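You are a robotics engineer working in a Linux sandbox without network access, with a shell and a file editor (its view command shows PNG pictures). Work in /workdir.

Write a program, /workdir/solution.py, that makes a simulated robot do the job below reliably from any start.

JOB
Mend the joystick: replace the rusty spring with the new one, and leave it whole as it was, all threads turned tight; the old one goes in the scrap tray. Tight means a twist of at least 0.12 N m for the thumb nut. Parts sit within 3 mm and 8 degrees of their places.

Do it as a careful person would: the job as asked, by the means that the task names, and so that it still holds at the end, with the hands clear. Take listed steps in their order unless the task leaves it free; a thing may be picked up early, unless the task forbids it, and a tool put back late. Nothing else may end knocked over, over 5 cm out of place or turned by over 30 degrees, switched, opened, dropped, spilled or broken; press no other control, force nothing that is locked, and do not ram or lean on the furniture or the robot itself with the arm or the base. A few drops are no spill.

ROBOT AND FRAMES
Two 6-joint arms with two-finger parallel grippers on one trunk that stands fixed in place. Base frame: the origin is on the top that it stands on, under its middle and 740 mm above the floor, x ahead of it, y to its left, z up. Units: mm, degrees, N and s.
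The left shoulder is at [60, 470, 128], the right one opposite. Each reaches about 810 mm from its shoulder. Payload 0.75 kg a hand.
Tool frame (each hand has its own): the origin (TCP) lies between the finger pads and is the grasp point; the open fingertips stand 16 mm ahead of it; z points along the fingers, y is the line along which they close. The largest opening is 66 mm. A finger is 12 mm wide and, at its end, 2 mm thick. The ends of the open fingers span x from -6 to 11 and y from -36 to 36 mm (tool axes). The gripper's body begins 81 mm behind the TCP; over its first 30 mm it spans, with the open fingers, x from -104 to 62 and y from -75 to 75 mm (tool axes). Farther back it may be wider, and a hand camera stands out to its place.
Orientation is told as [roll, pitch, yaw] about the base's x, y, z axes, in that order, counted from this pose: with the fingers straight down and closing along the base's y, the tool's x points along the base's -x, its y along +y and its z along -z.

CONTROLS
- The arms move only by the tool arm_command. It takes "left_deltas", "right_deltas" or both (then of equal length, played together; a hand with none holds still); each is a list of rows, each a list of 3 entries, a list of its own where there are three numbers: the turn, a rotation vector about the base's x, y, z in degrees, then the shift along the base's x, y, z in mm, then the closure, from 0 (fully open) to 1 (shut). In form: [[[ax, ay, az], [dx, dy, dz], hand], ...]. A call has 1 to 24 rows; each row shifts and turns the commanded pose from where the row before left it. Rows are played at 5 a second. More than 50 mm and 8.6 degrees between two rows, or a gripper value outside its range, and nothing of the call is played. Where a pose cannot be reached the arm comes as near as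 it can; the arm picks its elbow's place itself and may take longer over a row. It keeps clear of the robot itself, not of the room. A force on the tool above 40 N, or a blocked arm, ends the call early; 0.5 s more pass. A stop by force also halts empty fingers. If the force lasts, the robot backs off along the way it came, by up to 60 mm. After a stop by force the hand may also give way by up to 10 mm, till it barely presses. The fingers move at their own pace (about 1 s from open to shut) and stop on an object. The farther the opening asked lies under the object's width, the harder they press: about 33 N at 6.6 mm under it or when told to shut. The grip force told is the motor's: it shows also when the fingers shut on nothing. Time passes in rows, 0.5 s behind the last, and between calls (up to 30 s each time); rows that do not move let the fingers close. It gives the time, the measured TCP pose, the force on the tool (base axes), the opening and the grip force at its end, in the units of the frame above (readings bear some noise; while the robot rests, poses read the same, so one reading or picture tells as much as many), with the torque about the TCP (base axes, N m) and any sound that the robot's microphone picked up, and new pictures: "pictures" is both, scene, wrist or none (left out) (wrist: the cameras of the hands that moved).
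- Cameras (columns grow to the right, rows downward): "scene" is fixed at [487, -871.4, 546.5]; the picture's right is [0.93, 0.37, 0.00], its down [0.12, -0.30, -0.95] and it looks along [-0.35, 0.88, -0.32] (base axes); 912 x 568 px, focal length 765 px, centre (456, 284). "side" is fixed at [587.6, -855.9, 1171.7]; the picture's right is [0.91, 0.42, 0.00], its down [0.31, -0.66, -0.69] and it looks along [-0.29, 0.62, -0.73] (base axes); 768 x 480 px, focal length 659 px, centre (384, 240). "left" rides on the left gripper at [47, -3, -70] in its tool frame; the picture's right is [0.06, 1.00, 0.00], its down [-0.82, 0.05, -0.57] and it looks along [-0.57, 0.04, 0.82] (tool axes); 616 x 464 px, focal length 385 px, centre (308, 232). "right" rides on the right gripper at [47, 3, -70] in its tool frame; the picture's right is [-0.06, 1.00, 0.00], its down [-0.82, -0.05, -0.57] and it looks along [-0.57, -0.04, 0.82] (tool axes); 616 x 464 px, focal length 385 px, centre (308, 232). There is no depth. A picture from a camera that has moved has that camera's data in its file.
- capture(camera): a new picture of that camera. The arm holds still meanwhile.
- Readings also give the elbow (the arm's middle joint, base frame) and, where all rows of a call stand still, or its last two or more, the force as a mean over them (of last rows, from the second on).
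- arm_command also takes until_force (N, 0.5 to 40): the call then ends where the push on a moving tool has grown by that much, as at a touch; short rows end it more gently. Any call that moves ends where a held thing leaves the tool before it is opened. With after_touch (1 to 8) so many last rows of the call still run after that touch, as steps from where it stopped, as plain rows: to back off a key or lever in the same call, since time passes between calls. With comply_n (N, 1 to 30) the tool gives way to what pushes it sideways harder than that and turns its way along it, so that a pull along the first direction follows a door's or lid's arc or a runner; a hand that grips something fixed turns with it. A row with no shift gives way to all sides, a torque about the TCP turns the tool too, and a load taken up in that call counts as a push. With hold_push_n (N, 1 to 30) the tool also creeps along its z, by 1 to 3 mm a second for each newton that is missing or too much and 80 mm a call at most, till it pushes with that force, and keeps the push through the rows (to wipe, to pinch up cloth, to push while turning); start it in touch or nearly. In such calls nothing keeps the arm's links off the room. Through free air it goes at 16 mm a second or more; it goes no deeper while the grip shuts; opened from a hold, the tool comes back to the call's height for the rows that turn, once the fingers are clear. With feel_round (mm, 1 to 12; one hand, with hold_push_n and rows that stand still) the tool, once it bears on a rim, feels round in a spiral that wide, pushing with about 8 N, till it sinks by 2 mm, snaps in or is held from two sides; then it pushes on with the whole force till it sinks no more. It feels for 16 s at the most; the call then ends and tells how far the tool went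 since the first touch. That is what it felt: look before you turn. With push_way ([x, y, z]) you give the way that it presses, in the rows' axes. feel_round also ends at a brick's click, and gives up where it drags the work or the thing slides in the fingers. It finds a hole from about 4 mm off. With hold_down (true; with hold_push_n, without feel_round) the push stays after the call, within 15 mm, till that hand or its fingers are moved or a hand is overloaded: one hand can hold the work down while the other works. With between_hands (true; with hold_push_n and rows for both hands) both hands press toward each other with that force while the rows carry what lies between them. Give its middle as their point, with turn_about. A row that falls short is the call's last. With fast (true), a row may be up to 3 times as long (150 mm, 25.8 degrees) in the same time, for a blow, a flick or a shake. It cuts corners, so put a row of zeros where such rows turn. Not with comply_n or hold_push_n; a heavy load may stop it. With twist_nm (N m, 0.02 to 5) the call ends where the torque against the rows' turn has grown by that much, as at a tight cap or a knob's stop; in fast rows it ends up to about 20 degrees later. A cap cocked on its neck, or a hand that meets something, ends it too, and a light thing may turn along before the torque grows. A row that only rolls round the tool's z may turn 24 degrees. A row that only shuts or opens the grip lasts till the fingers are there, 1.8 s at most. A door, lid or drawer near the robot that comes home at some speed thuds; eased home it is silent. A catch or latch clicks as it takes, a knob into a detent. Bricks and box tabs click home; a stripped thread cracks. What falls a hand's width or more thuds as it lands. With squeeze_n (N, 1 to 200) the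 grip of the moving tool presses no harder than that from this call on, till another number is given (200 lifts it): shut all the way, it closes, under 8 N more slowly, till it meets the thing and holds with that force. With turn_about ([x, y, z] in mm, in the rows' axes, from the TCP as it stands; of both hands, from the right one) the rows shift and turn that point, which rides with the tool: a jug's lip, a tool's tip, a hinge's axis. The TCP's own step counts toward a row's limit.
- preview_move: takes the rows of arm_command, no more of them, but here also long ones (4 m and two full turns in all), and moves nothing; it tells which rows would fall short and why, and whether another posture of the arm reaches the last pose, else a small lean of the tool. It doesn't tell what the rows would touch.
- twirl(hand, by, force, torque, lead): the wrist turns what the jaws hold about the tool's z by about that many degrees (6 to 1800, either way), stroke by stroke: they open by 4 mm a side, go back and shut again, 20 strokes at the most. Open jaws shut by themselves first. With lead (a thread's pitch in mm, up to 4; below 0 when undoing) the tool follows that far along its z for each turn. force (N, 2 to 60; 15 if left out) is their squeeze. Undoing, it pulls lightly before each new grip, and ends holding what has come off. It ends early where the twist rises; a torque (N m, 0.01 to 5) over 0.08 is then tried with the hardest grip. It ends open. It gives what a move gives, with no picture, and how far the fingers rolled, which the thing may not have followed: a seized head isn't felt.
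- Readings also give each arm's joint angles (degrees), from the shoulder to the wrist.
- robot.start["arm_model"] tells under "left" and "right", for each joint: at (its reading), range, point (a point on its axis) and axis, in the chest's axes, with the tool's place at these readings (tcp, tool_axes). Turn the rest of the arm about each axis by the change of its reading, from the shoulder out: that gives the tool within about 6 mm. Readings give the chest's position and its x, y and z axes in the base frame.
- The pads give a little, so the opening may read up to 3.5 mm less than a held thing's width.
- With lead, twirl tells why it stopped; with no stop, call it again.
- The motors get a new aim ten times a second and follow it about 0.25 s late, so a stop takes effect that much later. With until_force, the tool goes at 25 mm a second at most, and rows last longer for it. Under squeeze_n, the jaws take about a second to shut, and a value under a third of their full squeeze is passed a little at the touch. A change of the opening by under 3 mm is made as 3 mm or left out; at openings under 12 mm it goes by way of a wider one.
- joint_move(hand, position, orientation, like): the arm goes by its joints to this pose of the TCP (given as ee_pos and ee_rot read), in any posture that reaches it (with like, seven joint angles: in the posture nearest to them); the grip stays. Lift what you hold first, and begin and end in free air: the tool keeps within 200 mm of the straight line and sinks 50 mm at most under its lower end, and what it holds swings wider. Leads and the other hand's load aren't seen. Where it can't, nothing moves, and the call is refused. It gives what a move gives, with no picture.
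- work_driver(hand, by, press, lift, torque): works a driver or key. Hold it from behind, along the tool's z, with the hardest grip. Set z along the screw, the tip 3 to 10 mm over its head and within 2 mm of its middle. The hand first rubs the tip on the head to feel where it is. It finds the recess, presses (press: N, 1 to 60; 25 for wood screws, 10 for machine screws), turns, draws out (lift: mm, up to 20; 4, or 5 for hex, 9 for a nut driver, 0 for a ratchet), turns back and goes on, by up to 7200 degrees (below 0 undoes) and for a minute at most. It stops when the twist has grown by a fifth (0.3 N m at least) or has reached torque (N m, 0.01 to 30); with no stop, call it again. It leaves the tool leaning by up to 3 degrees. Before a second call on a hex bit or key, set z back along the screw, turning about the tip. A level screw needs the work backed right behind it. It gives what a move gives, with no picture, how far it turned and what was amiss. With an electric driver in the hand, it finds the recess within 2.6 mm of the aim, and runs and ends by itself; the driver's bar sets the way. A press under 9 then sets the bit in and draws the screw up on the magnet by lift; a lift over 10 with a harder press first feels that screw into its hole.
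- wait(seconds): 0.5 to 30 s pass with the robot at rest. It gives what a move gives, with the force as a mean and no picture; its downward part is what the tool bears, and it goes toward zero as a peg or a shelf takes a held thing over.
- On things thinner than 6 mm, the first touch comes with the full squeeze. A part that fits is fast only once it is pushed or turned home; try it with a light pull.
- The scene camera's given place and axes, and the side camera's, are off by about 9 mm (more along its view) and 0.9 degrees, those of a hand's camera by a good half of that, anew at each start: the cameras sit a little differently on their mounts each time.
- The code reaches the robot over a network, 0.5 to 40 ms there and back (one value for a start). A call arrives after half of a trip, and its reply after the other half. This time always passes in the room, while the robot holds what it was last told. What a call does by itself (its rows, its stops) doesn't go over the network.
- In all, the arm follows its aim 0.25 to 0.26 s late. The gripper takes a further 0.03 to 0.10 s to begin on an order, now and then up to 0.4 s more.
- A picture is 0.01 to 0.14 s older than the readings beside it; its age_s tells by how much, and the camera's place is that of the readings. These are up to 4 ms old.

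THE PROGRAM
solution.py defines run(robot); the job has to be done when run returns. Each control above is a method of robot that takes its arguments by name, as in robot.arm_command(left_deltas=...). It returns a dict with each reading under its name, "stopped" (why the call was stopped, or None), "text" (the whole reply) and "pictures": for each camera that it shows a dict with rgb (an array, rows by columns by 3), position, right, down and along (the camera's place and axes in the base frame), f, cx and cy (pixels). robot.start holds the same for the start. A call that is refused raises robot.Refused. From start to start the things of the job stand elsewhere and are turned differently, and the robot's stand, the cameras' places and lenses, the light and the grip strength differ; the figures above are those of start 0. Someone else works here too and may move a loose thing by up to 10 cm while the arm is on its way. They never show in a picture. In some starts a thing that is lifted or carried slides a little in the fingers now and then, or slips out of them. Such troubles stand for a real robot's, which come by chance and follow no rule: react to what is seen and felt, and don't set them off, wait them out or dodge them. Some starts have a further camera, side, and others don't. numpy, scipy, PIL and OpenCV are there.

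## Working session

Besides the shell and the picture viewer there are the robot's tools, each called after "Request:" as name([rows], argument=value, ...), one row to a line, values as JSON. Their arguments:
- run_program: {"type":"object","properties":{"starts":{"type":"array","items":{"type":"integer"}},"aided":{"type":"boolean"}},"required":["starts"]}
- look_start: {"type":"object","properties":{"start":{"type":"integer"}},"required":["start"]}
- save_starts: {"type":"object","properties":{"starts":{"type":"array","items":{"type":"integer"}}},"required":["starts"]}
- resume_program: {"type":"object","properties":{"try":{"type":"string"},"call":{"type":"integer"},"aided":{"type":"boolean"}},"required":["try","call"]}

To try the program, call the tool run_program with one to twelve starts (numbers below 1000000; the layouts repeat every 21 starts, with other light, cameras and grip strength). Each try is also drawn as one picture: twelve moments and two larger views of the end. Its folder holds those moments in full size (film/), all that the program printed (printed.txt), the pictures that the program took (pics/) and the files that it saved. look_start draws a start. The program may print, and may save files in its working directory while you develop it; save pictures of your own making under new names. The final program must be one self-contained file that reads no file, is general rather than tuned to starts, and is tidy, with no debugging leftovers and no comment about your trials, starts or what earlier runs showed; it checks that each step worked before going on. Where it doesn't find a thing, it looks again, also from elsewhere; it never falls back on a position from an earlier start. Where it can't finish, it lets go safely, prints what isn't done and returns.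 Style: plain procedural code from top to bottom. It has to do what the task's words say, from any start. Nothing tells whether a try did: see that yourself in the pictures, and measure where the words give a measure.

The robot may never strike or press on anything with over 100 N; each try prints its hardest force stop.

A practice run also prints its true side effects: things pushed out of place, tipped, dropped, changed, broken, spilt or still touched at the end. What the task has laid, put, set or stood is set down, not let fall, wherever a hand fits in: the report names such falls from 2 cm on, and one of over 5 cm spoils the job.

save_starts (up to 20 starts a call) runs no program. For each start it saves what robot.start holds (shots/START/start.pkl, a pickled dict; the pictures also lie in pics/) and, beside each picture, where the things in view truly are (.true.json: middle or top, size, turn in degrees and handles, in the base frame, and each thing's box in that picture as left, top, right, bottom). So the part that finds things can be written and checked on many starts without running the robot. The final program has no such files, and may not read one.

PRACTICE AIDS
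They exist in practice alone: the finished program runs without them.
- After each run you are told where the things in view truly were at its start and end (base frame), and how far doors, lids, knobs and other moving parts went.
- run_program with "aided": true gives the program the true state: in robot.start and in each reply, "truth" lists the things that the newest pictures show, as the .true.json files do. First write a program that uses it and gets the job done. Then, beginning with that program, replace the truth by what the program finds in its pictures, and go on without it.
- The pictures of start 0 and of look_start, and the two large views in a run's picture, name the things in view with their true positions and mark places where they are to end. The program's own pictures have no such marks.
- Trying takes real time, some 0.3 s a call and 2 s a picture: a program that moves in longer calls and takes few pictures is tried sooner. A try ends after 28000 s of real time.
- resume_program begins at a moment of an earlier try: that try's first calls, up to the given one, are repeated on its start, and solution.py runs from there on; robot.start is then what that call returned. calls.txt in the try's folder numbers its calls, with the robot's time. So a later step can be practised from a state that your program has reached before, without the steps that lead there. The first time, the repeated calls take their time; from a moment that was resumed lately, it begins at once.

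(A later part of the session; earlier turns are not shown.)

```bash
cd /workdir && ls && wc -l core.py plan.py see.py task.py main.py dbg.py tmp/body_main.py && cat mk.sh && cat tmp/body_main.py && cat main.py && cat dbg.py
```

```text
body.py
common.py
core.py
dbg.py
dev.py
ed.py
fing.py
fit2.py
kin.py
lay.py
lg.sh
lint.py
main.py
mk.sh
mont.py
off.py
old
ov.py
ov_old.py
pics
plan.py
runs
see.py
shape.py
shots
solution.py
start0
t1.py
t2.py
t3.py
t4.py
task.py
tmp
vis.py
  540 core.py
  279 plan.py
  191 see.py
  733 task.py
   20 main.py
   59 dbg.py
   32 tmp/body_main.py
 1854 total
cat core.py plan.py see.py task.py dbg.py body.py > solution.py
import traceback
def run(robot):
    robot = Counted(robot)
    steps = [(make_room, 'new spring')] + [(remove, name) for name in ORDER[::-1] + ['old spring']] + [(install, name) for name in ['new spring'] + ORDER]
    if RESUME:
        job = LOAD(RESUME[0], robot); steps = steps[RESUME[1]:RESUME[2]]
    else:
        job = SimpleNamespace(arms=[make_arm(robot, hand) for hand in ('left', 'right')], places={}, views=[],
                              stacked={name: PARTS[name].seat for name in ['old spring'] + ORDER}, clutter=np.zeros(GRID.shape[:3]))
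    try:
        if not RESUME:
            try: survey(job)
            finally: SAVE('survey', job)
            job.views = []
            for a in job.arms: a.sightings = []
        for step, name in steps:
            SAY(job.arms[0], '=====', step.__name__, name)
            SAVE('%s_%s' % (step.__name__, name.replace(' ', '')), job)
            persist(job, step, name)
        print('done', seen_whole(job), robot.n)
    except Exception as e:
        print('FAILED', repr(e), step.__name__ if 'step' in dir() else '', name if 'name' in dir() else '', robot.n); traceback.print_exc(file=OUT); OUT.flush()
        SAVE('failed', job)
        for c in ('scene', 'left', 'right'): robot.capture(camera=c)
    try:
        for arm in job.arms: let_go(job, arm)
    finally:
        DUMP()
        OUT.flush()
        for l in open('log.txt'):
            if re.search('TROUBLE|SLIPPED|hunted|FAILED', l): print(re.sub(' +', ' ', l.strip())[:110])
RESUME = None


def run(robot):
    job = SimpleNamespace(arms=[make_arm(robot, hand) for hand in ('left', 'right')], places={}, views=[],
                          stacked={name: PARTS[name].seat for name in ['old spring'] + ORDER},
                          clutter=np.zeros(GRID.shape[:3]))
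    steps = [(make_room, 'new spring')]
    steps += [(remove, name) for name in ORDER[::-1] + ['old spring']]
    steps += [(install, name) for name in ['new spring'] + ORDER]
    try:
        survey(job)
        while steps:
            persist(job, *steps[0])
            del steps[0]
        print('The joystick is mended.' if seen_whole(job) else 'All parts are put on, but the stick does not look whole.')
    except (Trouble, robot.Refused) as trouble:
        left = ['%s the %s' % (step.__name__, name) for step, name in steps if step is not make_room]
        print('Stopped: %s. Not done: %s.' % (trouble, ', '.join(left) or 'the last look'))
    for arm in job.arms:
        let_go(job, arm)

import pickle
np.set_printoptions(linewidth=200, suppress=True, precision=1)
DBG = SimpleNamespace(calls=[], n=0, pics=0, marks={}, save=True)
import sys, os
OUT = sys.stdout if os.getcwd() == '/workdir' and 'robot_link' not in sys.argv[0] else open('log.txt', 'w')
def LOG(arm, reply):
    DBG.calls.append(dict(hand=arm.hand, pose=arm.pose, aim=getattr(arm, 'aim', None), **{k: v for k, v in reply.items() if k not in ('pictures', 'arm_model', 'truth')}))
    if reply.get('stopped') or 'heard' in reply.get('text', ''):
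        SAY(arm, '!!', (reply.get('stopped') or '')[:100], [l for l in reply['text'].split('\n') if l.startswith('heard')], arm.pose[:3, 3], arm.force)
def PIC(arm, view):
    view.number = DBG.pics; DBG.pics += 1
    if DBG.save: cv2.imwrite('v%03d.jpg' % view.number, view.rgb[:, :, ::-1], [1, 92])
def DRAW(view, shape, pose, hidden):
    if not DBG.save or (sys._getframe(2).f_code.co_name in ('examine', 'evidence') and not DBG.draw): return
    pts = contours(view, [carry(pose, c) for c in shape], hidden)[1].astype(np.float32)
    DBG.marks.setdefault(view.number, []).append(pts)
def SAY(arm, *a):
    print('[%s c%d v%d t%.0f]' % (arm.hand[0], getattr(arm.robot, 'n', 0), DBG.pics - 1, arm.reply['time_s']), *a, file=OUT, flush=True)
def _examined(job, name, place, views, fits):
    best = {}
    for q, lie, pose in fits:
        k = lie.replace(LIES[lie].name, '').strip() or 'up'
        best.setdefault(k, []).append((round(float(q)), round(bearing_of(pose))))
    SAY(job.arms[0], 'examine', name, place, [v.number for v in views], {k: sorted(set(v))[::-1][:1] + [x for x in sorted(set(v))[::-1] if abs(wrap(x[1] - max(v)[1])) > 90][:1] for k, v in best.items()})
    if fits and DBG.save:
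        q, lie, pose = max(fits, key=lambda f: f[0]); DBG.draw = True; evidence(views, lie, pose, 0); DBG.draw = False
        for v in views: v.image = None
        robot = job.arms[0].robot
        for a in job.arms: a.robot = None
        keep = job.views, job.clutter; job.views = []; job.clutter = None
        pickle.dump((job, name, place, views), open('exam_%03d.pkl' % views[0].number, 'wb'))
        job.views, job.clutter = keep
        for a in job.arms: a.robot = robot
DBG.examined = _examined; DBG.draw = False
def DUMP():
    pickle.dump(DBG.calls, open('log.pkl', 'wb')); pickle.dump(DBG.marks, open('marks.pkl', 'wb'))
class Counted:
    def __init__(s, robot): s.r = robot; s.n = 0; s.start = robot.start; s.Refused = robot.Refused
    def __getattr__(s, name):
        f = getattr(s.r, name)
        def g(*a, **k):
            r = f(*a, **k); s.n += 1
            return r
        return g
def SAVE(name, job):
    robot = job.arms[0].robot
    for a in job.arms: a.robot = None
    keep = [v.image for v in job.views]
    for v in job.views: v.image = None
    pickle.dump((robot.n, DBG.pics, job), open('state_%s.pkl' % name, 'wb'))
    for v, i in zip(job.views, keep): v.image = i
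    for a in job.arms: a.robot = robot
    print('CHECKPOINT', name, 'call', robot.n, file=OUT)
def LOAD(path, robot):
    robot.n, DBG.pics, job = pickle.load(open(path, 'rb'))
    for a in job.arms: a.robot = robot
    for v in job.views: v.image = contrast(v.rgb)
    return job
```

```bash
cd /workdir && cat core.py
```

```text
import re
from contextlib import suppress
from itertools import islice, product
from types import SimpleNamespace

import cv2
import numpy as np
from scipy.ndimage import binary_dilation, distance_transform_edt
from scipy.optimize import least_squares
from scipy.sparse.csgraph import dijkstra
from scipy.spatial.transform import Rotation

inv = np.linalg.inv
UP = np.array([0.0, 0.0, 1.0])
TOOL_DOWN = np.diag([-1.0, 1.0, -1.0])
JOINTS = [0, 1, 3, 4, 5, 6]
LOW, HIGH = np.array([-172, -102, 25, -170, 10, -174]), np.array([172, 69, 151, 170, 126, 174])
DEAD_BAND = np.array([0.25, 0.35, 0.42, 0.12, 0.15, 0.3])


class Trouble(Exception):
    """A step has gone wrong."""


# ---------------------------------------------------------------- geometry

def rot(vector):
    return Rotation.from_rotvec(vector, degrees=True).as_matrix()


def rotvec(matrix):
    return Rotation.from_matrix(matrix).as_rotvec(degrees=True)


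def frame(place=(0, 0, 0), axes=np.eye(3)):
    pose = np.zeros(np.broadcast_shapes(np.shape(place)[:-1], np.shape(axes)[:-2]) + (4, 4))
    pose[..., :3, :3], pose[..., :3, 3], pose[..., 3, 3] = axes, place, 1
    return pose


def upright(place, yaw=0.0):
    return frame(place, rot([0, 0, yaw]))


def carry(pose, points):
    return np.asarray(points) @ pose[:3, :3].T + pose[:3, 3]


def gap(a, b):
    turn = a[..., :3, :3] @ np.swapaxes(b[..., :3, :3], -1, -2)
    return np.concatenate([a[..., :3, 3] - b[..., :3, 3], rotvec(turn)], -1)


def nudged(pose, step):
    return frame(pose[:3, 3] + step[:3], rot(step[3:]) @ pose[:3, :3])


def raised(pose, height):
    return frame(height * UP) @ pose


def wrap(angle):
    return (angle + 180) % 360 - 180


def bearing_of(pose):
    return np.degrees(np.arctan2(-pose[0, 1], pose[1, 1]))


def attitude(bearing, lean=0.0):
    """Tool axes of a hand that leans back toward bearing by lean, its camera on the upper side."""
    return rot([0, 0, bearing]) @ rot([0, lean, 0]) @ TOOL_DOWN


# ---------------------------------------------------------------- shapes

def slab(a, b, corner, z0, z1, top=0.0, bottom=0.0, at=(0, 0)):
    arc = np.linspace(0, np.pi / 2, 7)
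    levels = [(z1 - top * (1 - np.sin(u)), top * (1 - np.cos(u))) for u in arc[::2]]
    levels += [(z0 + bottom * (1 - np.sin(u)), bottom * (1 - np.cos(u))) for u in arc[::2]]
    points = []
    for z, inset in levels:
        r = max(corner - inset, 0)
        for k, (sx, sy) in enumerate([(1, 1), (-1, 1), (-1, -1), (1, -1)]):
            points.append(np.c_[at[0] + sx * (a / 2 - inset - r) + r * np.cos(arc + k * np.pi / 2),
                                at[1] + sy * (b / 2 - inset - r) + r * np.sin(arc + k * np.pi / 2),
                                np.full(len(arc), z)])
    return np.vstack(points)


def lathe(profile, at=(0, 0)):
    t = np.linspace(0, 2 * np.pi, 48, endpoint=False)
    return np.vstack([np.c_[at[0] + r * np.cos(t), at[1] + r * np.sin(t), np.full(len(t), z)] for r, z in profile])


def fingers(width):
    tip = [(x, y, 17.0) for x in (-2.6, 7.4) for y in (0, 1.6)]
    root = [(x, y, -34.0) for x in (-19.4, 18.5) for y in (4.3, 22.4)]
    one = np.array(tip + root) + [0, width / 2, 0]
    return [one * [1, -1, 1], one]


def head_button(x):
    points = lathe([(5.4, -24), (5.4, -26.2), (4.6, -27)])
    return points[:, [0, 2, 1]] + [x, 0, 18]


BASE = [slab(170, 150, 8.7, 0, 36, 8.3, 9), lathe([(36, 36), (33.2, 41), (26, 45.5), (16, 49), (8, 50)]),
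        lathe([(11, 44)], (60, 45))] + [slab(15.2, 11.2, 1, 39.3, 39.3, at=(x, -56.4)) for x in (-16, -38, -60)]
SHOULDER, THREAD_START, STUD = 214.5, 227.0, 247.0
LEAN = 44.0


def part(seat, body, marks, lean=0.0, pad=(2, 0, 0), height=0.0, keyed=False):
    """seat: its underside's height on the stick; pad: the tool point that grips its axis at that height."""
    hull = np.vstack(body)
    return SimpleNamespace(seat=seat, body=body, shape=body + marks, hull=np.vstack([hull, hull * [1, 1, 0]]), lean=lean,
                           pad=np.array(pad, float), height=height, keyed=keyed, width=np.ptp(hull[:, 0]),
                           radius=np.hypot(*hull[:, :2].T).max(), top=hull[:, 2].max())


SPRING = part(50, [lathe([(15, 1.5), (15, 28.5), (14.5, 29.6), (13.5, 30)])], [lathe([(12.2, 28.5)])], LEAN, (2, 0, 12), 18)
PARTS = {
    'old spring': SPRING,
    'new spring': SPRING,
    'cup': part(80, [lathe([(19, 0), (19, 9.5), (12, 16)])], [lathe([(12, 16)]), lathe([(6.8, 16)])], LEAN, (-3.7, 0, 16), 2),
    'collar': part(96, [lathe([(13.1, 16)])], [lathe([(6.8, 16)])], LEAN, (-3.7, 0, 16), 2.5),
    'rest': part(112, [slab(56, 68, 14, 0, 16, 2, 2)], [slab(9.8, 9.8, 0, 16, 16)], LEAN, (-3.7, 0, 16), 2, True),
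    'grip': part(128, [slab(32, 40, 11, 0, 60, 2, 2)], [slab(9.8, 9.8, 0, 60, 60)], height=53, keyed=True),
    'head': part(188, [head_button(9), head_button(-9), slab(44, 48, 10, 0, 32, 5, 4.3)], [slab(9.8, 9.8, 0, 32, 32)],
                 height=27, keyed=True),
    'nut': part(221, [lathe([(10.4, 5), (10.4, 14.3), (9.3, 16)])], [lathe([(3.25, 16)])], pad=(0, 0, 0), height=19.5),
    'cap': part(238, [lathe([(9, 0), (9, 13), (7.7, 15), (6.4, 16)])], [], height=19),
    'tray': part(0, [slab(130, 110, 12, 22, 25)], [], keyed=True),
    'joystick': part(0, BASE, [], keyed=True),
}
ORDER = ['cup', 'collar', 'rest', 'grip', 'head', 'nut', 'cap']
UNDERSIDES = {'cup': [lathe([(6.8, 0)])], 'collar': [lathe([(13.1, 0), (14, 1), (14, 15), (13.1, 16)])],
              'head': [slab(9.8, 9.8, 0, 0, 0)], 'nut': [lathe([(6.2, 0), (6.2, 5)]), lathe([(3.25, 0)])],
              'cap': [lathe([(9, 0)]), lathe([(3, 0)])]}
ONE_WAY_UP = ['cup', 'head', 'nut', 'cap']
TIPPED = {'rest': [(90, 0), (90, 90)], 'grip': [(90, 0), (90, 90)], 'nut': [(90, 0), (50, 0)],
          'head': [(90, 0), (90, 90), (90, 180), (90, 270)]}
LIES = {}


def add_lies(name):
    """Model each way in which a part can come to rest; after is the way that turning it back about its x leads to."""
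    whole = PARTS[name]
    body = whole.body + UNDERSIDES.get(name, [])
    ways = [('%s on side %d' % (name, i + 1), *way, name) for i, way in enumerate(TIPPED.get(name, [(90, 0)]))]
    ways += [(name + ' upside down', 180, 0, name + ' on side 1')] * (name in ONE_WAY_UP)
    LIES[name] = SimpleNamespace(name=name, after=None, own=np.eye(4))
    for lie, tilt, spin, after in ways:
        own = frame(axes=rot([-tilt, 0, 0])) @ upright(-whole.top / 2 * UP, spin)
        height = -carry(own, np.vstack(body))[:, 2].min()
        LIES[lie] = SimpleNamespace(name=name, after=after, own=raised(own, height))
        clouds = sorted((carry(LIES[lie].own, cloud) for cloud in body), key=lambda cloud: round(cloud[:, 2].max()))
        PARTS[lie] = part(0, clouds, [], LEAN, (2.4, 0, 14), height, whole.keyed or tilt < 180)


for piece in ['old spring', 'new spring'] + ORDER:
    add_lies(piece)


def stick_shape(stacked):
    """The joystick with these parts on it, each with its underside at the given height."""
    shape = BASE + [cloud + height * UP for name, height in stacked.items() for cloud in PARTS[name].body]
    top = shape[-1][:, 2].max() if stacked else 50
    if top < SHOULDER:
        shape.append(slab(8.9, 8.9, 0.5, top, SHOULDER))
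    if top < STUD:
        shape.append(lathe([(3, max(top, SHOULDER)), (3, STUD - 0.7), (2.3, STUD)]))
    return shape


# ---------------------------------------------------------------- outlines in pictures

def lens(picture):
    return np.array([picture['f'], picture['cx'] - 0.5, picture['cy'] - 0.5])


def camera_pose(picture):
    u, _, v = np.linalg.svd(np.c_[picture['right'], picture['down'], picture['along']])
    return frame(picture['position'], u @ v)


def project(k, points):
    return points[..., :2] / points[..., 2:] * k[0] + k[1:]


def contrast(rgb):
    image = np.sqrt(cv2.GaussianBlur(rgb.astype(np.float32), (0, 0), 0.7) + 8) * 16
    grey = image.mean(2, keepdims=True)
    return grey + 2 * (image - grey)


def outline(k, cloud, step):
    cloud = cloud[cloud[:, 2] > 8]
    if len(cloud) < 4:
        return None
    flat = project(k, cloud)
    hull = cv2.convexHull(flat.astype(np.float32), returnPoints=False)[:, 0]
    hull = np.r_[hull, hull[0]]
    side = np.diff(flat[hull], axis=0)
    length = np.hypot(*side.T) + 1e-9
    run = np.r_[0, np.cumsum(length)]
    at = np.arange(step / 2, run[-1], step)
    i = np.searchsorted(run, at) - 1
    part = ((at - run[i]) / length[i])[:, None]
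    pixels = flat[hull[i]] + part * side[i]
    nearness = (1 - part) / cloud[hull[i], 2:] + part / cloud[hull[i + 1], 2:]
    points = np.c_[(pixels - k[1:]) / k[0], np.ones(len(at))] / nearness
    return points, pixels, np.c_[side[i, 1], -side[i, 0]] / length[i, None], flat[hull]


def paint(mask, polygon, margin):
    polygon = np.clip(polygon, -8000, 8000).round().astype(np.int32)
    cv2.fillConvexPoly(mask, polygon, 1)
    if margin:
        cv2.polylines(mask, [polygon], True, 1, 2 * margin)


def shade(view, clouds, margin=4, mask=None):
    mask = np.zeros(view.image.shape[:2], np.uint8) if mask is None else mask.copy()
    for cloud in clouds:
        shape = outline(view.k, cloud, 1e6)
        if shape:
            paint(mask, shape[3], margin)
    return mask


def contours(view, clouds, hidden, step=4):
    hidden = hidden.copy()
    rows, columns = hidden.shape
    found = [(np.zeros((0, 3)), np.zeros((0, 2)), np.zeros((0, 2)), np.zeros(0, int))]
    for index in reversed(range(len(clouds))):
        shape = outline(view.k, clouds[index], step)
        if shape is None:
            continue
        points, pixels, normals, polygon = shape
        seen = (pixels > 4).all(1) & (pixels < [columns - 5, rows - 5]).all(1)
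        at = pixels[seen].round().astype(int)
        seen[seen] = hidden[at[:, 1], at[:, 0]] == 0
        found.append((points[seen], pixels[seen], normals[seen], np.full(seen.sum(), index)))
        paint(hidden, polygon, 3)
    return [np.concatenate(x) for x in zip(*found)]


def sample(image, pixels):
    pixels = pixels.astype(np.float32)
    return cv2.remap(image, pixels[..., 0], pixels[..., 1], cv2.INTER_LINEAR, borderMode=cv2.BORDER_REPLICATE)


def edges(image, pixels, normals, reach):
    t = np.arange(-reach - 1, reach + 1.01, 0.5)
    along = np.c_[-normals[:, 1], normals[:, 0]]
    line = pixels[:, None] + t[None, :, None] * normals[:, None]
    profile = sum(sample(image, line + s * along[:, None]) for s in (-1.5, 0, 1.5)) / 3
    slope, t = np.linalg.norm(profile[:, 4:] - profile[:, :-4], axis=2) / 2, t[2:-2]
    peak = np.zeros_like(slope)
    middle = slope[:, 1:-1]
    peak[:, 1:-1] = middle * (middle >= slope[:, 2:]) * (middle > slope[:, :-2])
    j = np.clip((np.sqrt(peak) * np.exp(-0.5 * (t / reach) ** 2)).argmax(1), 1, len(t) - 2)
    i = np.arange(len(j))
    a, b, c = slope[i, j - 1], slope[i, j], slope[i, j + 1]
    return t[j] + 0.25 * np.clip((a - c) / np.minimum(a - 2 * b + c, -1e-6), -1, 1), peak[i, j]


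def edge_maps(view, hidden):
    """Edge strength for each of eight directions, blank where the picture is hidden."""
    gx, gy = (cv2.Sobel(view.image, cv2.CV_32F, *order) / 8 for order in ((1, 0), (0, 1)))
    maps = []
    for angle in np.arange(8) * np.pi / 8:
        c, n = float(np.cos(angle)), float(np.sin(angle))
        edge = np.linalg.norm(gx * c + gy * n, axis=2) - 0.5 * np.linalg.norm(gy * c - gx * n, axis=2)
        edge = cv2.dilate(np.where(hidden, 0, np.clip(edge, 0, 8)).astype(np.float32), np.ones((5, 5)))
        maps.append(cv2.GaussianBlur(edge, (0, 0), 2))
    return maps


def slide_onto(view, maps, shape, pose, reach, keep=None):
    """Shift shape in its own level, by up to reach pixels, to where its outline meets the most edges."""
    points, pixels, normals, _ = contours(view, [carry(pose, c) for c in shape], np.zeros(maps[0].shape, np.uint8))
    if keep:
        points, pixels, normals = (x[keep(carry(inv(pose), points))] for x in (points, pixels, normals))
    if len(points) < 8:
        return pose
    size = 2 * reach + 1
    votes = np.zeros((size, size), np.float32)
    maps = [np.pad(m, reach) for m in maps]
    sectors = np.round(np.arctan2(normals[:, 1], normals[:, 0]) / np.pi * 8).astype(int) % 8
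    for (x, y), sector in zip(pixels.round().astype(int), sectors):
        votes += maps[sector][y:y + size, x:x + size]
    down, right = np.array(np.unravel_index(votes.argmax(), votes.shape)) - reach
    middle, level = np.median(points, 0), pose[:3, 2]
    ray = middle + np.array([right, down, 0]) * middle[2] / view.k[0]
    return frame(ray * (middle @ level) / (ray @ level) - middle) @ pose


def track(view, shape, pose, hidden, spread, reaches, prior, keep=None):
    """Fit the outline of shape, posed in the camera's frame, to the picture's edges.

    spread: how far (mm, degrees, along and about the shape's own axes) it may lie from prior.
    """
    stiffness = np.diag(1 / np.asarray(spread, float) ** 2)
    for reach in reaches:
        points, pixels, normals, _ = contours(view, [carry(pose, c) for c in shape], hidden)
        own = carry(inv(pose), points)
        if keep:
            points, pixels, normals, own = (x[keep(own)] for x in (points, pixels, normals, own))
        if len(points) < 8:
            return pose, 0.0
        offset, strength = edges(view.image, pixels, normals, reach)
        pull = np.c_[normals, -(normals * points[:, :2]).sum(1) / points[:, 2]] * view.k[0] / points[:, 2:]
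        pull = pull @ pose[:3, :3]
        slope = np.c_[pull, np.radians(np.cross(own, pull))]
        astray = gap(inv(prior) @ pose, np.eye(4))
        step = np.zeros(6)
        for _ in range(5):
            miss = offset - slope @ step
            weight = np.clip(strength / 8, 0, 1) ** 2 / (1 + (4 * miss / reach) ** 2) ** 2
            knowledge = slope.T @ (slope * weight[:, None]) * 2 / reach + stiffness
            step = np.linalg.solve(knowledge, slope.T @ (weight * offset) * 2 / reach - stiffness @ astray)
        pose = pose @ frame(step[:3], rot(step[3:]))
    return pose, np.sum((abs(miss) < 1) & (strength > 3)) / max(len(miss), 30)


# ---------------------------------------------------------------- the arms

def chain(model, angles):
    """The tool's poses at these joint angles."""
    pose = frame(128 * UP)
    for j, angle in zip(JOINTS, np.moveaxis(angles, -1, 0)):
        axis, point = np.array(model['axis'][j]), np.array(model['point'][j])
        turn = rot(np.multiply.outer(angle - model['at'][j], axis / np.linalg.norm(axis)))
        pose = pose @ frame(point - turn @ point, turn)
    u, _, v = np.linalg.svd(np.array(model['tool_axes']).T)
    return pose @ frame(model['tcp'], u @ v)


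def posture(model, poses):
    """Joint angles for tool poses in closed form, with the elbow's and the wrist's places."""
    shoulder, elbow, wrist = (np.array(model['point'][j]) + 128 * UP for j in (1, 3, 5))
    upper, fore = np.linalg.norm(elbow - shoulder), np.linalg.norm(wrist - elbow)
    ahead = np.cross(model['axis'][1], UP)
    rise = [np.arctan2(v[2], v @ ahead) for v in (elbow - shoulder, wrist - elbow)]
    wrist = poses[..., :3, 3] - poses[..., :3, 2] * np.linalg.norm(wrist - 128 * UP - model['tcp'])
    x, y, z = np.moveaxis(wrist - shoulder, -1, 0)
    span, heading = np.sqrt(x * x + y * y + z * z), np.arctan2(y, x)
    corner = lambda a, b: np.arccos(np.clip((a * a + span * span - b * b) / (2 * a * span), -1, 1))
    first, second = np.arcsin(z / span) + corner(upper, fore), np.arcsin(z / span) - corner(fore, upper)
    toward = lambda slope: np.stack([np.cos(heading) * np.cos(slope), np.sin(heading) * np.cos(slope), np.sin(slope)], -1)
    along, under = toward(second), toward(second - np.pi / 2)
    tool = [poses[..., :3, i] for i in range(3)]
    dot = lambda a, b: (a * b).sum(-1)
    angles = np.degrees(np.stack([
        heading, rise[0] - first, first - second - rise[0] + rise[1],
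        np.arctan2(dot(tool[2], np.cross(along, under)), dot(tool[2], under)),
        np.arccos(np.clip(dot(tool[2], along), -1, 1)),
        np.arctan2(dot(along, tool[1]), -dot(along, tool[0]))], -1))
    angles[..., 1:3] += [model['at'][1], model['at'][3]]
    angles[..., [0, 3, 5]] *= np.sign(model['axis'][0][2])
    return angles, shoulder + upper * toward(first), wrist


def solve(model, poses):
    angles = posture(model, poses)[0]
    return angles + wrap(angles - posture(model, chain(model, angles))[0])


def note(arm, reply):
    arm.reply = reply
    arm.angles = np.array(reply[arm.hand + '_joint angles'])[JOINTS]
    turn = Rotation.from_euler('xyz', reply[arm.hand + '_ee_rot'], degrees=True).as_matrix()
    arm.read = frame(reply[arm.hand + '_ee_pos'], turn @ TOOL_DOWN)
    arm.width = reply[arm.hand + '_gripper_width']
    arm.force = np.array(reply[arm.hand + '_ft_force'])
    arm.pose = true_pose(arm, arm.angles, arm.read)
    LOG(arm, reply)
    return reply


def true_pose(arm, angles, read):
    return arm.mount @ chain(arm.model, angles + arm.offsets) @ inv(chain(arm.model, angles)) @ read


def readings_at(arm, poses):
    return solve(arm.model, inv(arm.mount) @ poses) - arm.offsets


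def make_arm(robot, hand):
    arm = SimpleNamespace(robot=robot, hand=hand, model=robot.start['arm_model'][hand], offsets=np.zeros(6),
                          mount=np.eye(4), slack=np.zeros(6), closure=0.0, sightings=[], load=None, held=None, away=False)
    note(arm, robot.start)
    arm.aim = frame(arm.read[:3, 3] + 5 * UP, TOOL_DOWN)
    arm.shoulder = np.array(arm.model['point'][1])
    arm.camera = arm.told_camera = inv(arm.read) @ camera_pose(robot.start['pictures'][hand])
    return arm


def as_rows(arm, steps):
    return {arm.hand + '_deltas': [[list(map(float, s[3:])), list(map(float, s[:3])), float(arm.closure)] for s in steps]}


def width_in(name, hold):
    return np.ptp(PARTS[name].hull @ hold[:3, 1])


def has_slipped(arm):
    return arm.load is not None and arm.width < width_in(arm.load, inv(arm.held)) - 8


def command(arm, steps, **options):
    """Play shift-and-turn steps and keep track of the commanded pose, which no reading tells."""
    for first in range(0, len(steps), 24):
        batch = steps[first:first + 24]
        lead = gap(arm.aim, arm.read)
        stopped = note(arm, arm.robot.arm_command(**as_rows(arm, batch), **options))['stopped']
        row = re.search(r'row (\d+)', stopped or '')
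        for step in batch[:int(row.group(1))] if row else batch:
            arm.aim = nudged(arm.aim, step)
        if stopped and 'measured' in stopped:
            arm.aim = arm.read.copy()
        elif 'out of reach' in arm.reply['text']:
            arm.aim = nudged(arm.read, lead)
        elif stopped and row:
            step = batch[min(int(row.group(1)), len(batch)) - 1]
            arm.aim = nudged(arm.aim, -step * (gap(arm.aim, arm.read) @ step) / (step @ step + 1e-9))
        if has_slipped(arm):
            raise Trouble('the %s slipped out of the fingers' % arm.load)
        if stopped:
            break
    return arm.reply


def line(start, end, pace=25.0):
    way = gap(end, start)
    count = int(np.ceil(max(np.linalg.norm(way[:3]) / pace, np.linalg.norm(way[3:]) / 7, 1)))
    share = np.arange(1, count + 1)[:, None] / count
    return frame(start[:3, 3] + share * way[:3], rot(share * way[3:]) @ start[:3, :3])


def sweep(model, start, end):
    """Poses on the way that turns all joints evenly."""
    poses = chain(model, np.linspace(*solve(model, np.array([start, end])), 150))
    steps = gap(poses[1:], poses[:-1])
    rows = np.cumsum(np.maximum(np.linalg.norm(steps[:, :3], axis=1) / 28, np.linalg.norm(steps[:, 3:], axis=1) / 5.5))
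    return poses[1:][np.searchsorted(rows, np.linspace(0, rows[-1], int(rows[-1]) + 2)[1:] - 1e-9).clip(0, 148)]


def follow(arm, path, rest=0, **options):
    """Take the true tool pose along a path, with the joints' friction fed forward."""
    bias = inv(chain(arm.model, arm.angles)) @ arm.read
    lead = lambda: wrap(solve(arm.model, arm.aim @ inv(bias)) - arm.angles)
    first = last = arm.angles
    sag, slack, aims = lead() - arm.slack, arm.slack, [arm.aim]
    for angles in readings_at(arm, path @ inv(bias)):
        turning = np.clip((angles - last) / 0.08, -1, 1)
        slack, last = slack + abs(turning) * (np.sign(turning) * DEAD_BAND - slack), angles
        aims.append(chain(arm.model, angles + sag + slack) @ bias)
    command(arm, list(gap(np.array(aims[1:]), np.array(aims[:-1]))) + [np.zeros(6)] * rest, **options)
    bias = inv(chain(arm.model, arm.angles)) @ arm.read
    left = np.clip(lead() - sag, -DEAD_BAND, DEAD_BAND)
    arm.slack = left + 0.5 * (slack - left) * (abs(arm.angles - first) > 0.3)
    return gap(path[-1], arm.pose)


def in_reach(arm, path):
    """Whether the robot would take the hand along the path, once it is under way, without meeting itself."""
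    path = path[np.argmax(np.linalg.norm(gap(path, arm.pose)[:, :3], axis=1) > 30):]
    path = path[np.linspace(0, len(path) - 1, min(len(path), 24)).round().astype(int)]
    aims = chain(arm.model, np.clip(readings_at(arm, path), LOW + 2, HIGH - 2))
    steps = gap(aims, np.concatenate([[arm.aim], aims[:-1]]))
    text = arm.robot.preview_move(**as_rows(arm, steps))['text']
    if 'every row is in reach' not in text: SAY(arm, 'preview', text[:300])
    return 'every row is in reach' in text


def move(arm, target, pace=25.0, rest=0, **options):
    return follow(arm, line(arm.pose, target, pace), rest, **options)


def roll(arm, degrees, rise=0.0, pace=23.0, **options):
    """Turn the wrist alone, anticlockwise as seen from behind the hand."""
    count = int(abs(degrees) / pace) + 1
    back = -arm.aim[:3, 2]
    return command(arm, [np.r_[back * rise, back * degrees] / count] * count, **options)


def retreat(arm, aim):
    """Go back to an earlier commanded pose, which takes off a push that has built up since."""
    path = np.concatenate([[arm.aim], line(arm.aim, aim, 5)])
    command(arm, list(gap(path[1:], path[:-1])))


def settle(arm, target, within=1.2, tries=4, pace=25.0):
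    for _ in range(tries):
        miss = move(arm, target, pace, rest=1)
        if np.linalg.norm(miss[:3] * [1, 1, 0.7]) < within and np.linalg.norm(miss[3:]) < within:
            break
    return miss


def jaws(arm, opening, **options):
    arm.closure = float(np.clip(1 - opening / 66, 0, 1))
    command(arm, [np.zeros(6)] * 2, **options)
    return arm.width


def look(arm):
    picture = arm.robot.capture(camera=arm.hand)['pictures'][arm.hand]
    view = SimpleNamespace(arm=arm, rgb=picture['rgb'], image=contrast(picture['rgb']), k=lens(picture),
                           angles=arm.angles, read=arm.read, width=arm.width, load=arm.load, held=arm.held)
    PIC(arm, view)
    return view


def eye(view):
    return true_pose(view.arm, view.angles, view.read) @ view.arm.camera


def finger_shade(view):
    clouds = [np.vstack([f, f[4:] * [1.2, 1, 1] + [0, 0, -12]]) for f in fingers(view.width)]
    return shade(view, [carry(inv(view.arm.camera), c) for c in clouds], 6)


def hand_shade(view):
    load = [carry(inv(view.arm.camera) @ view.held, PARTS[view.load].hull)] if view.load else []
    return shade(view, load, 5, finger_shade(view))


def find_camera(view):
    """Measure the camera's place on the hand from the fingers in its picture."""
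    arm, nothing = view.arm, np.zeros(view.image.shape[:2], np.uint8)
    told, shape = inv(arm.told_camera), fingers(view.width)
    near_tip = lambda own: own[:, 2] > -20
    guess = slide_onto(view, edge_maps(view, nothing), shape, told, 60, near_tip)
    tool, quality = track(view, shape, guess, nothing, [8, 8, 8, 0.1, 0.1, 0.2], (24, 20, 14, 10, 7, 5, 3, 2, 2), told, near_tip)
    return quality, inv(tool)
```

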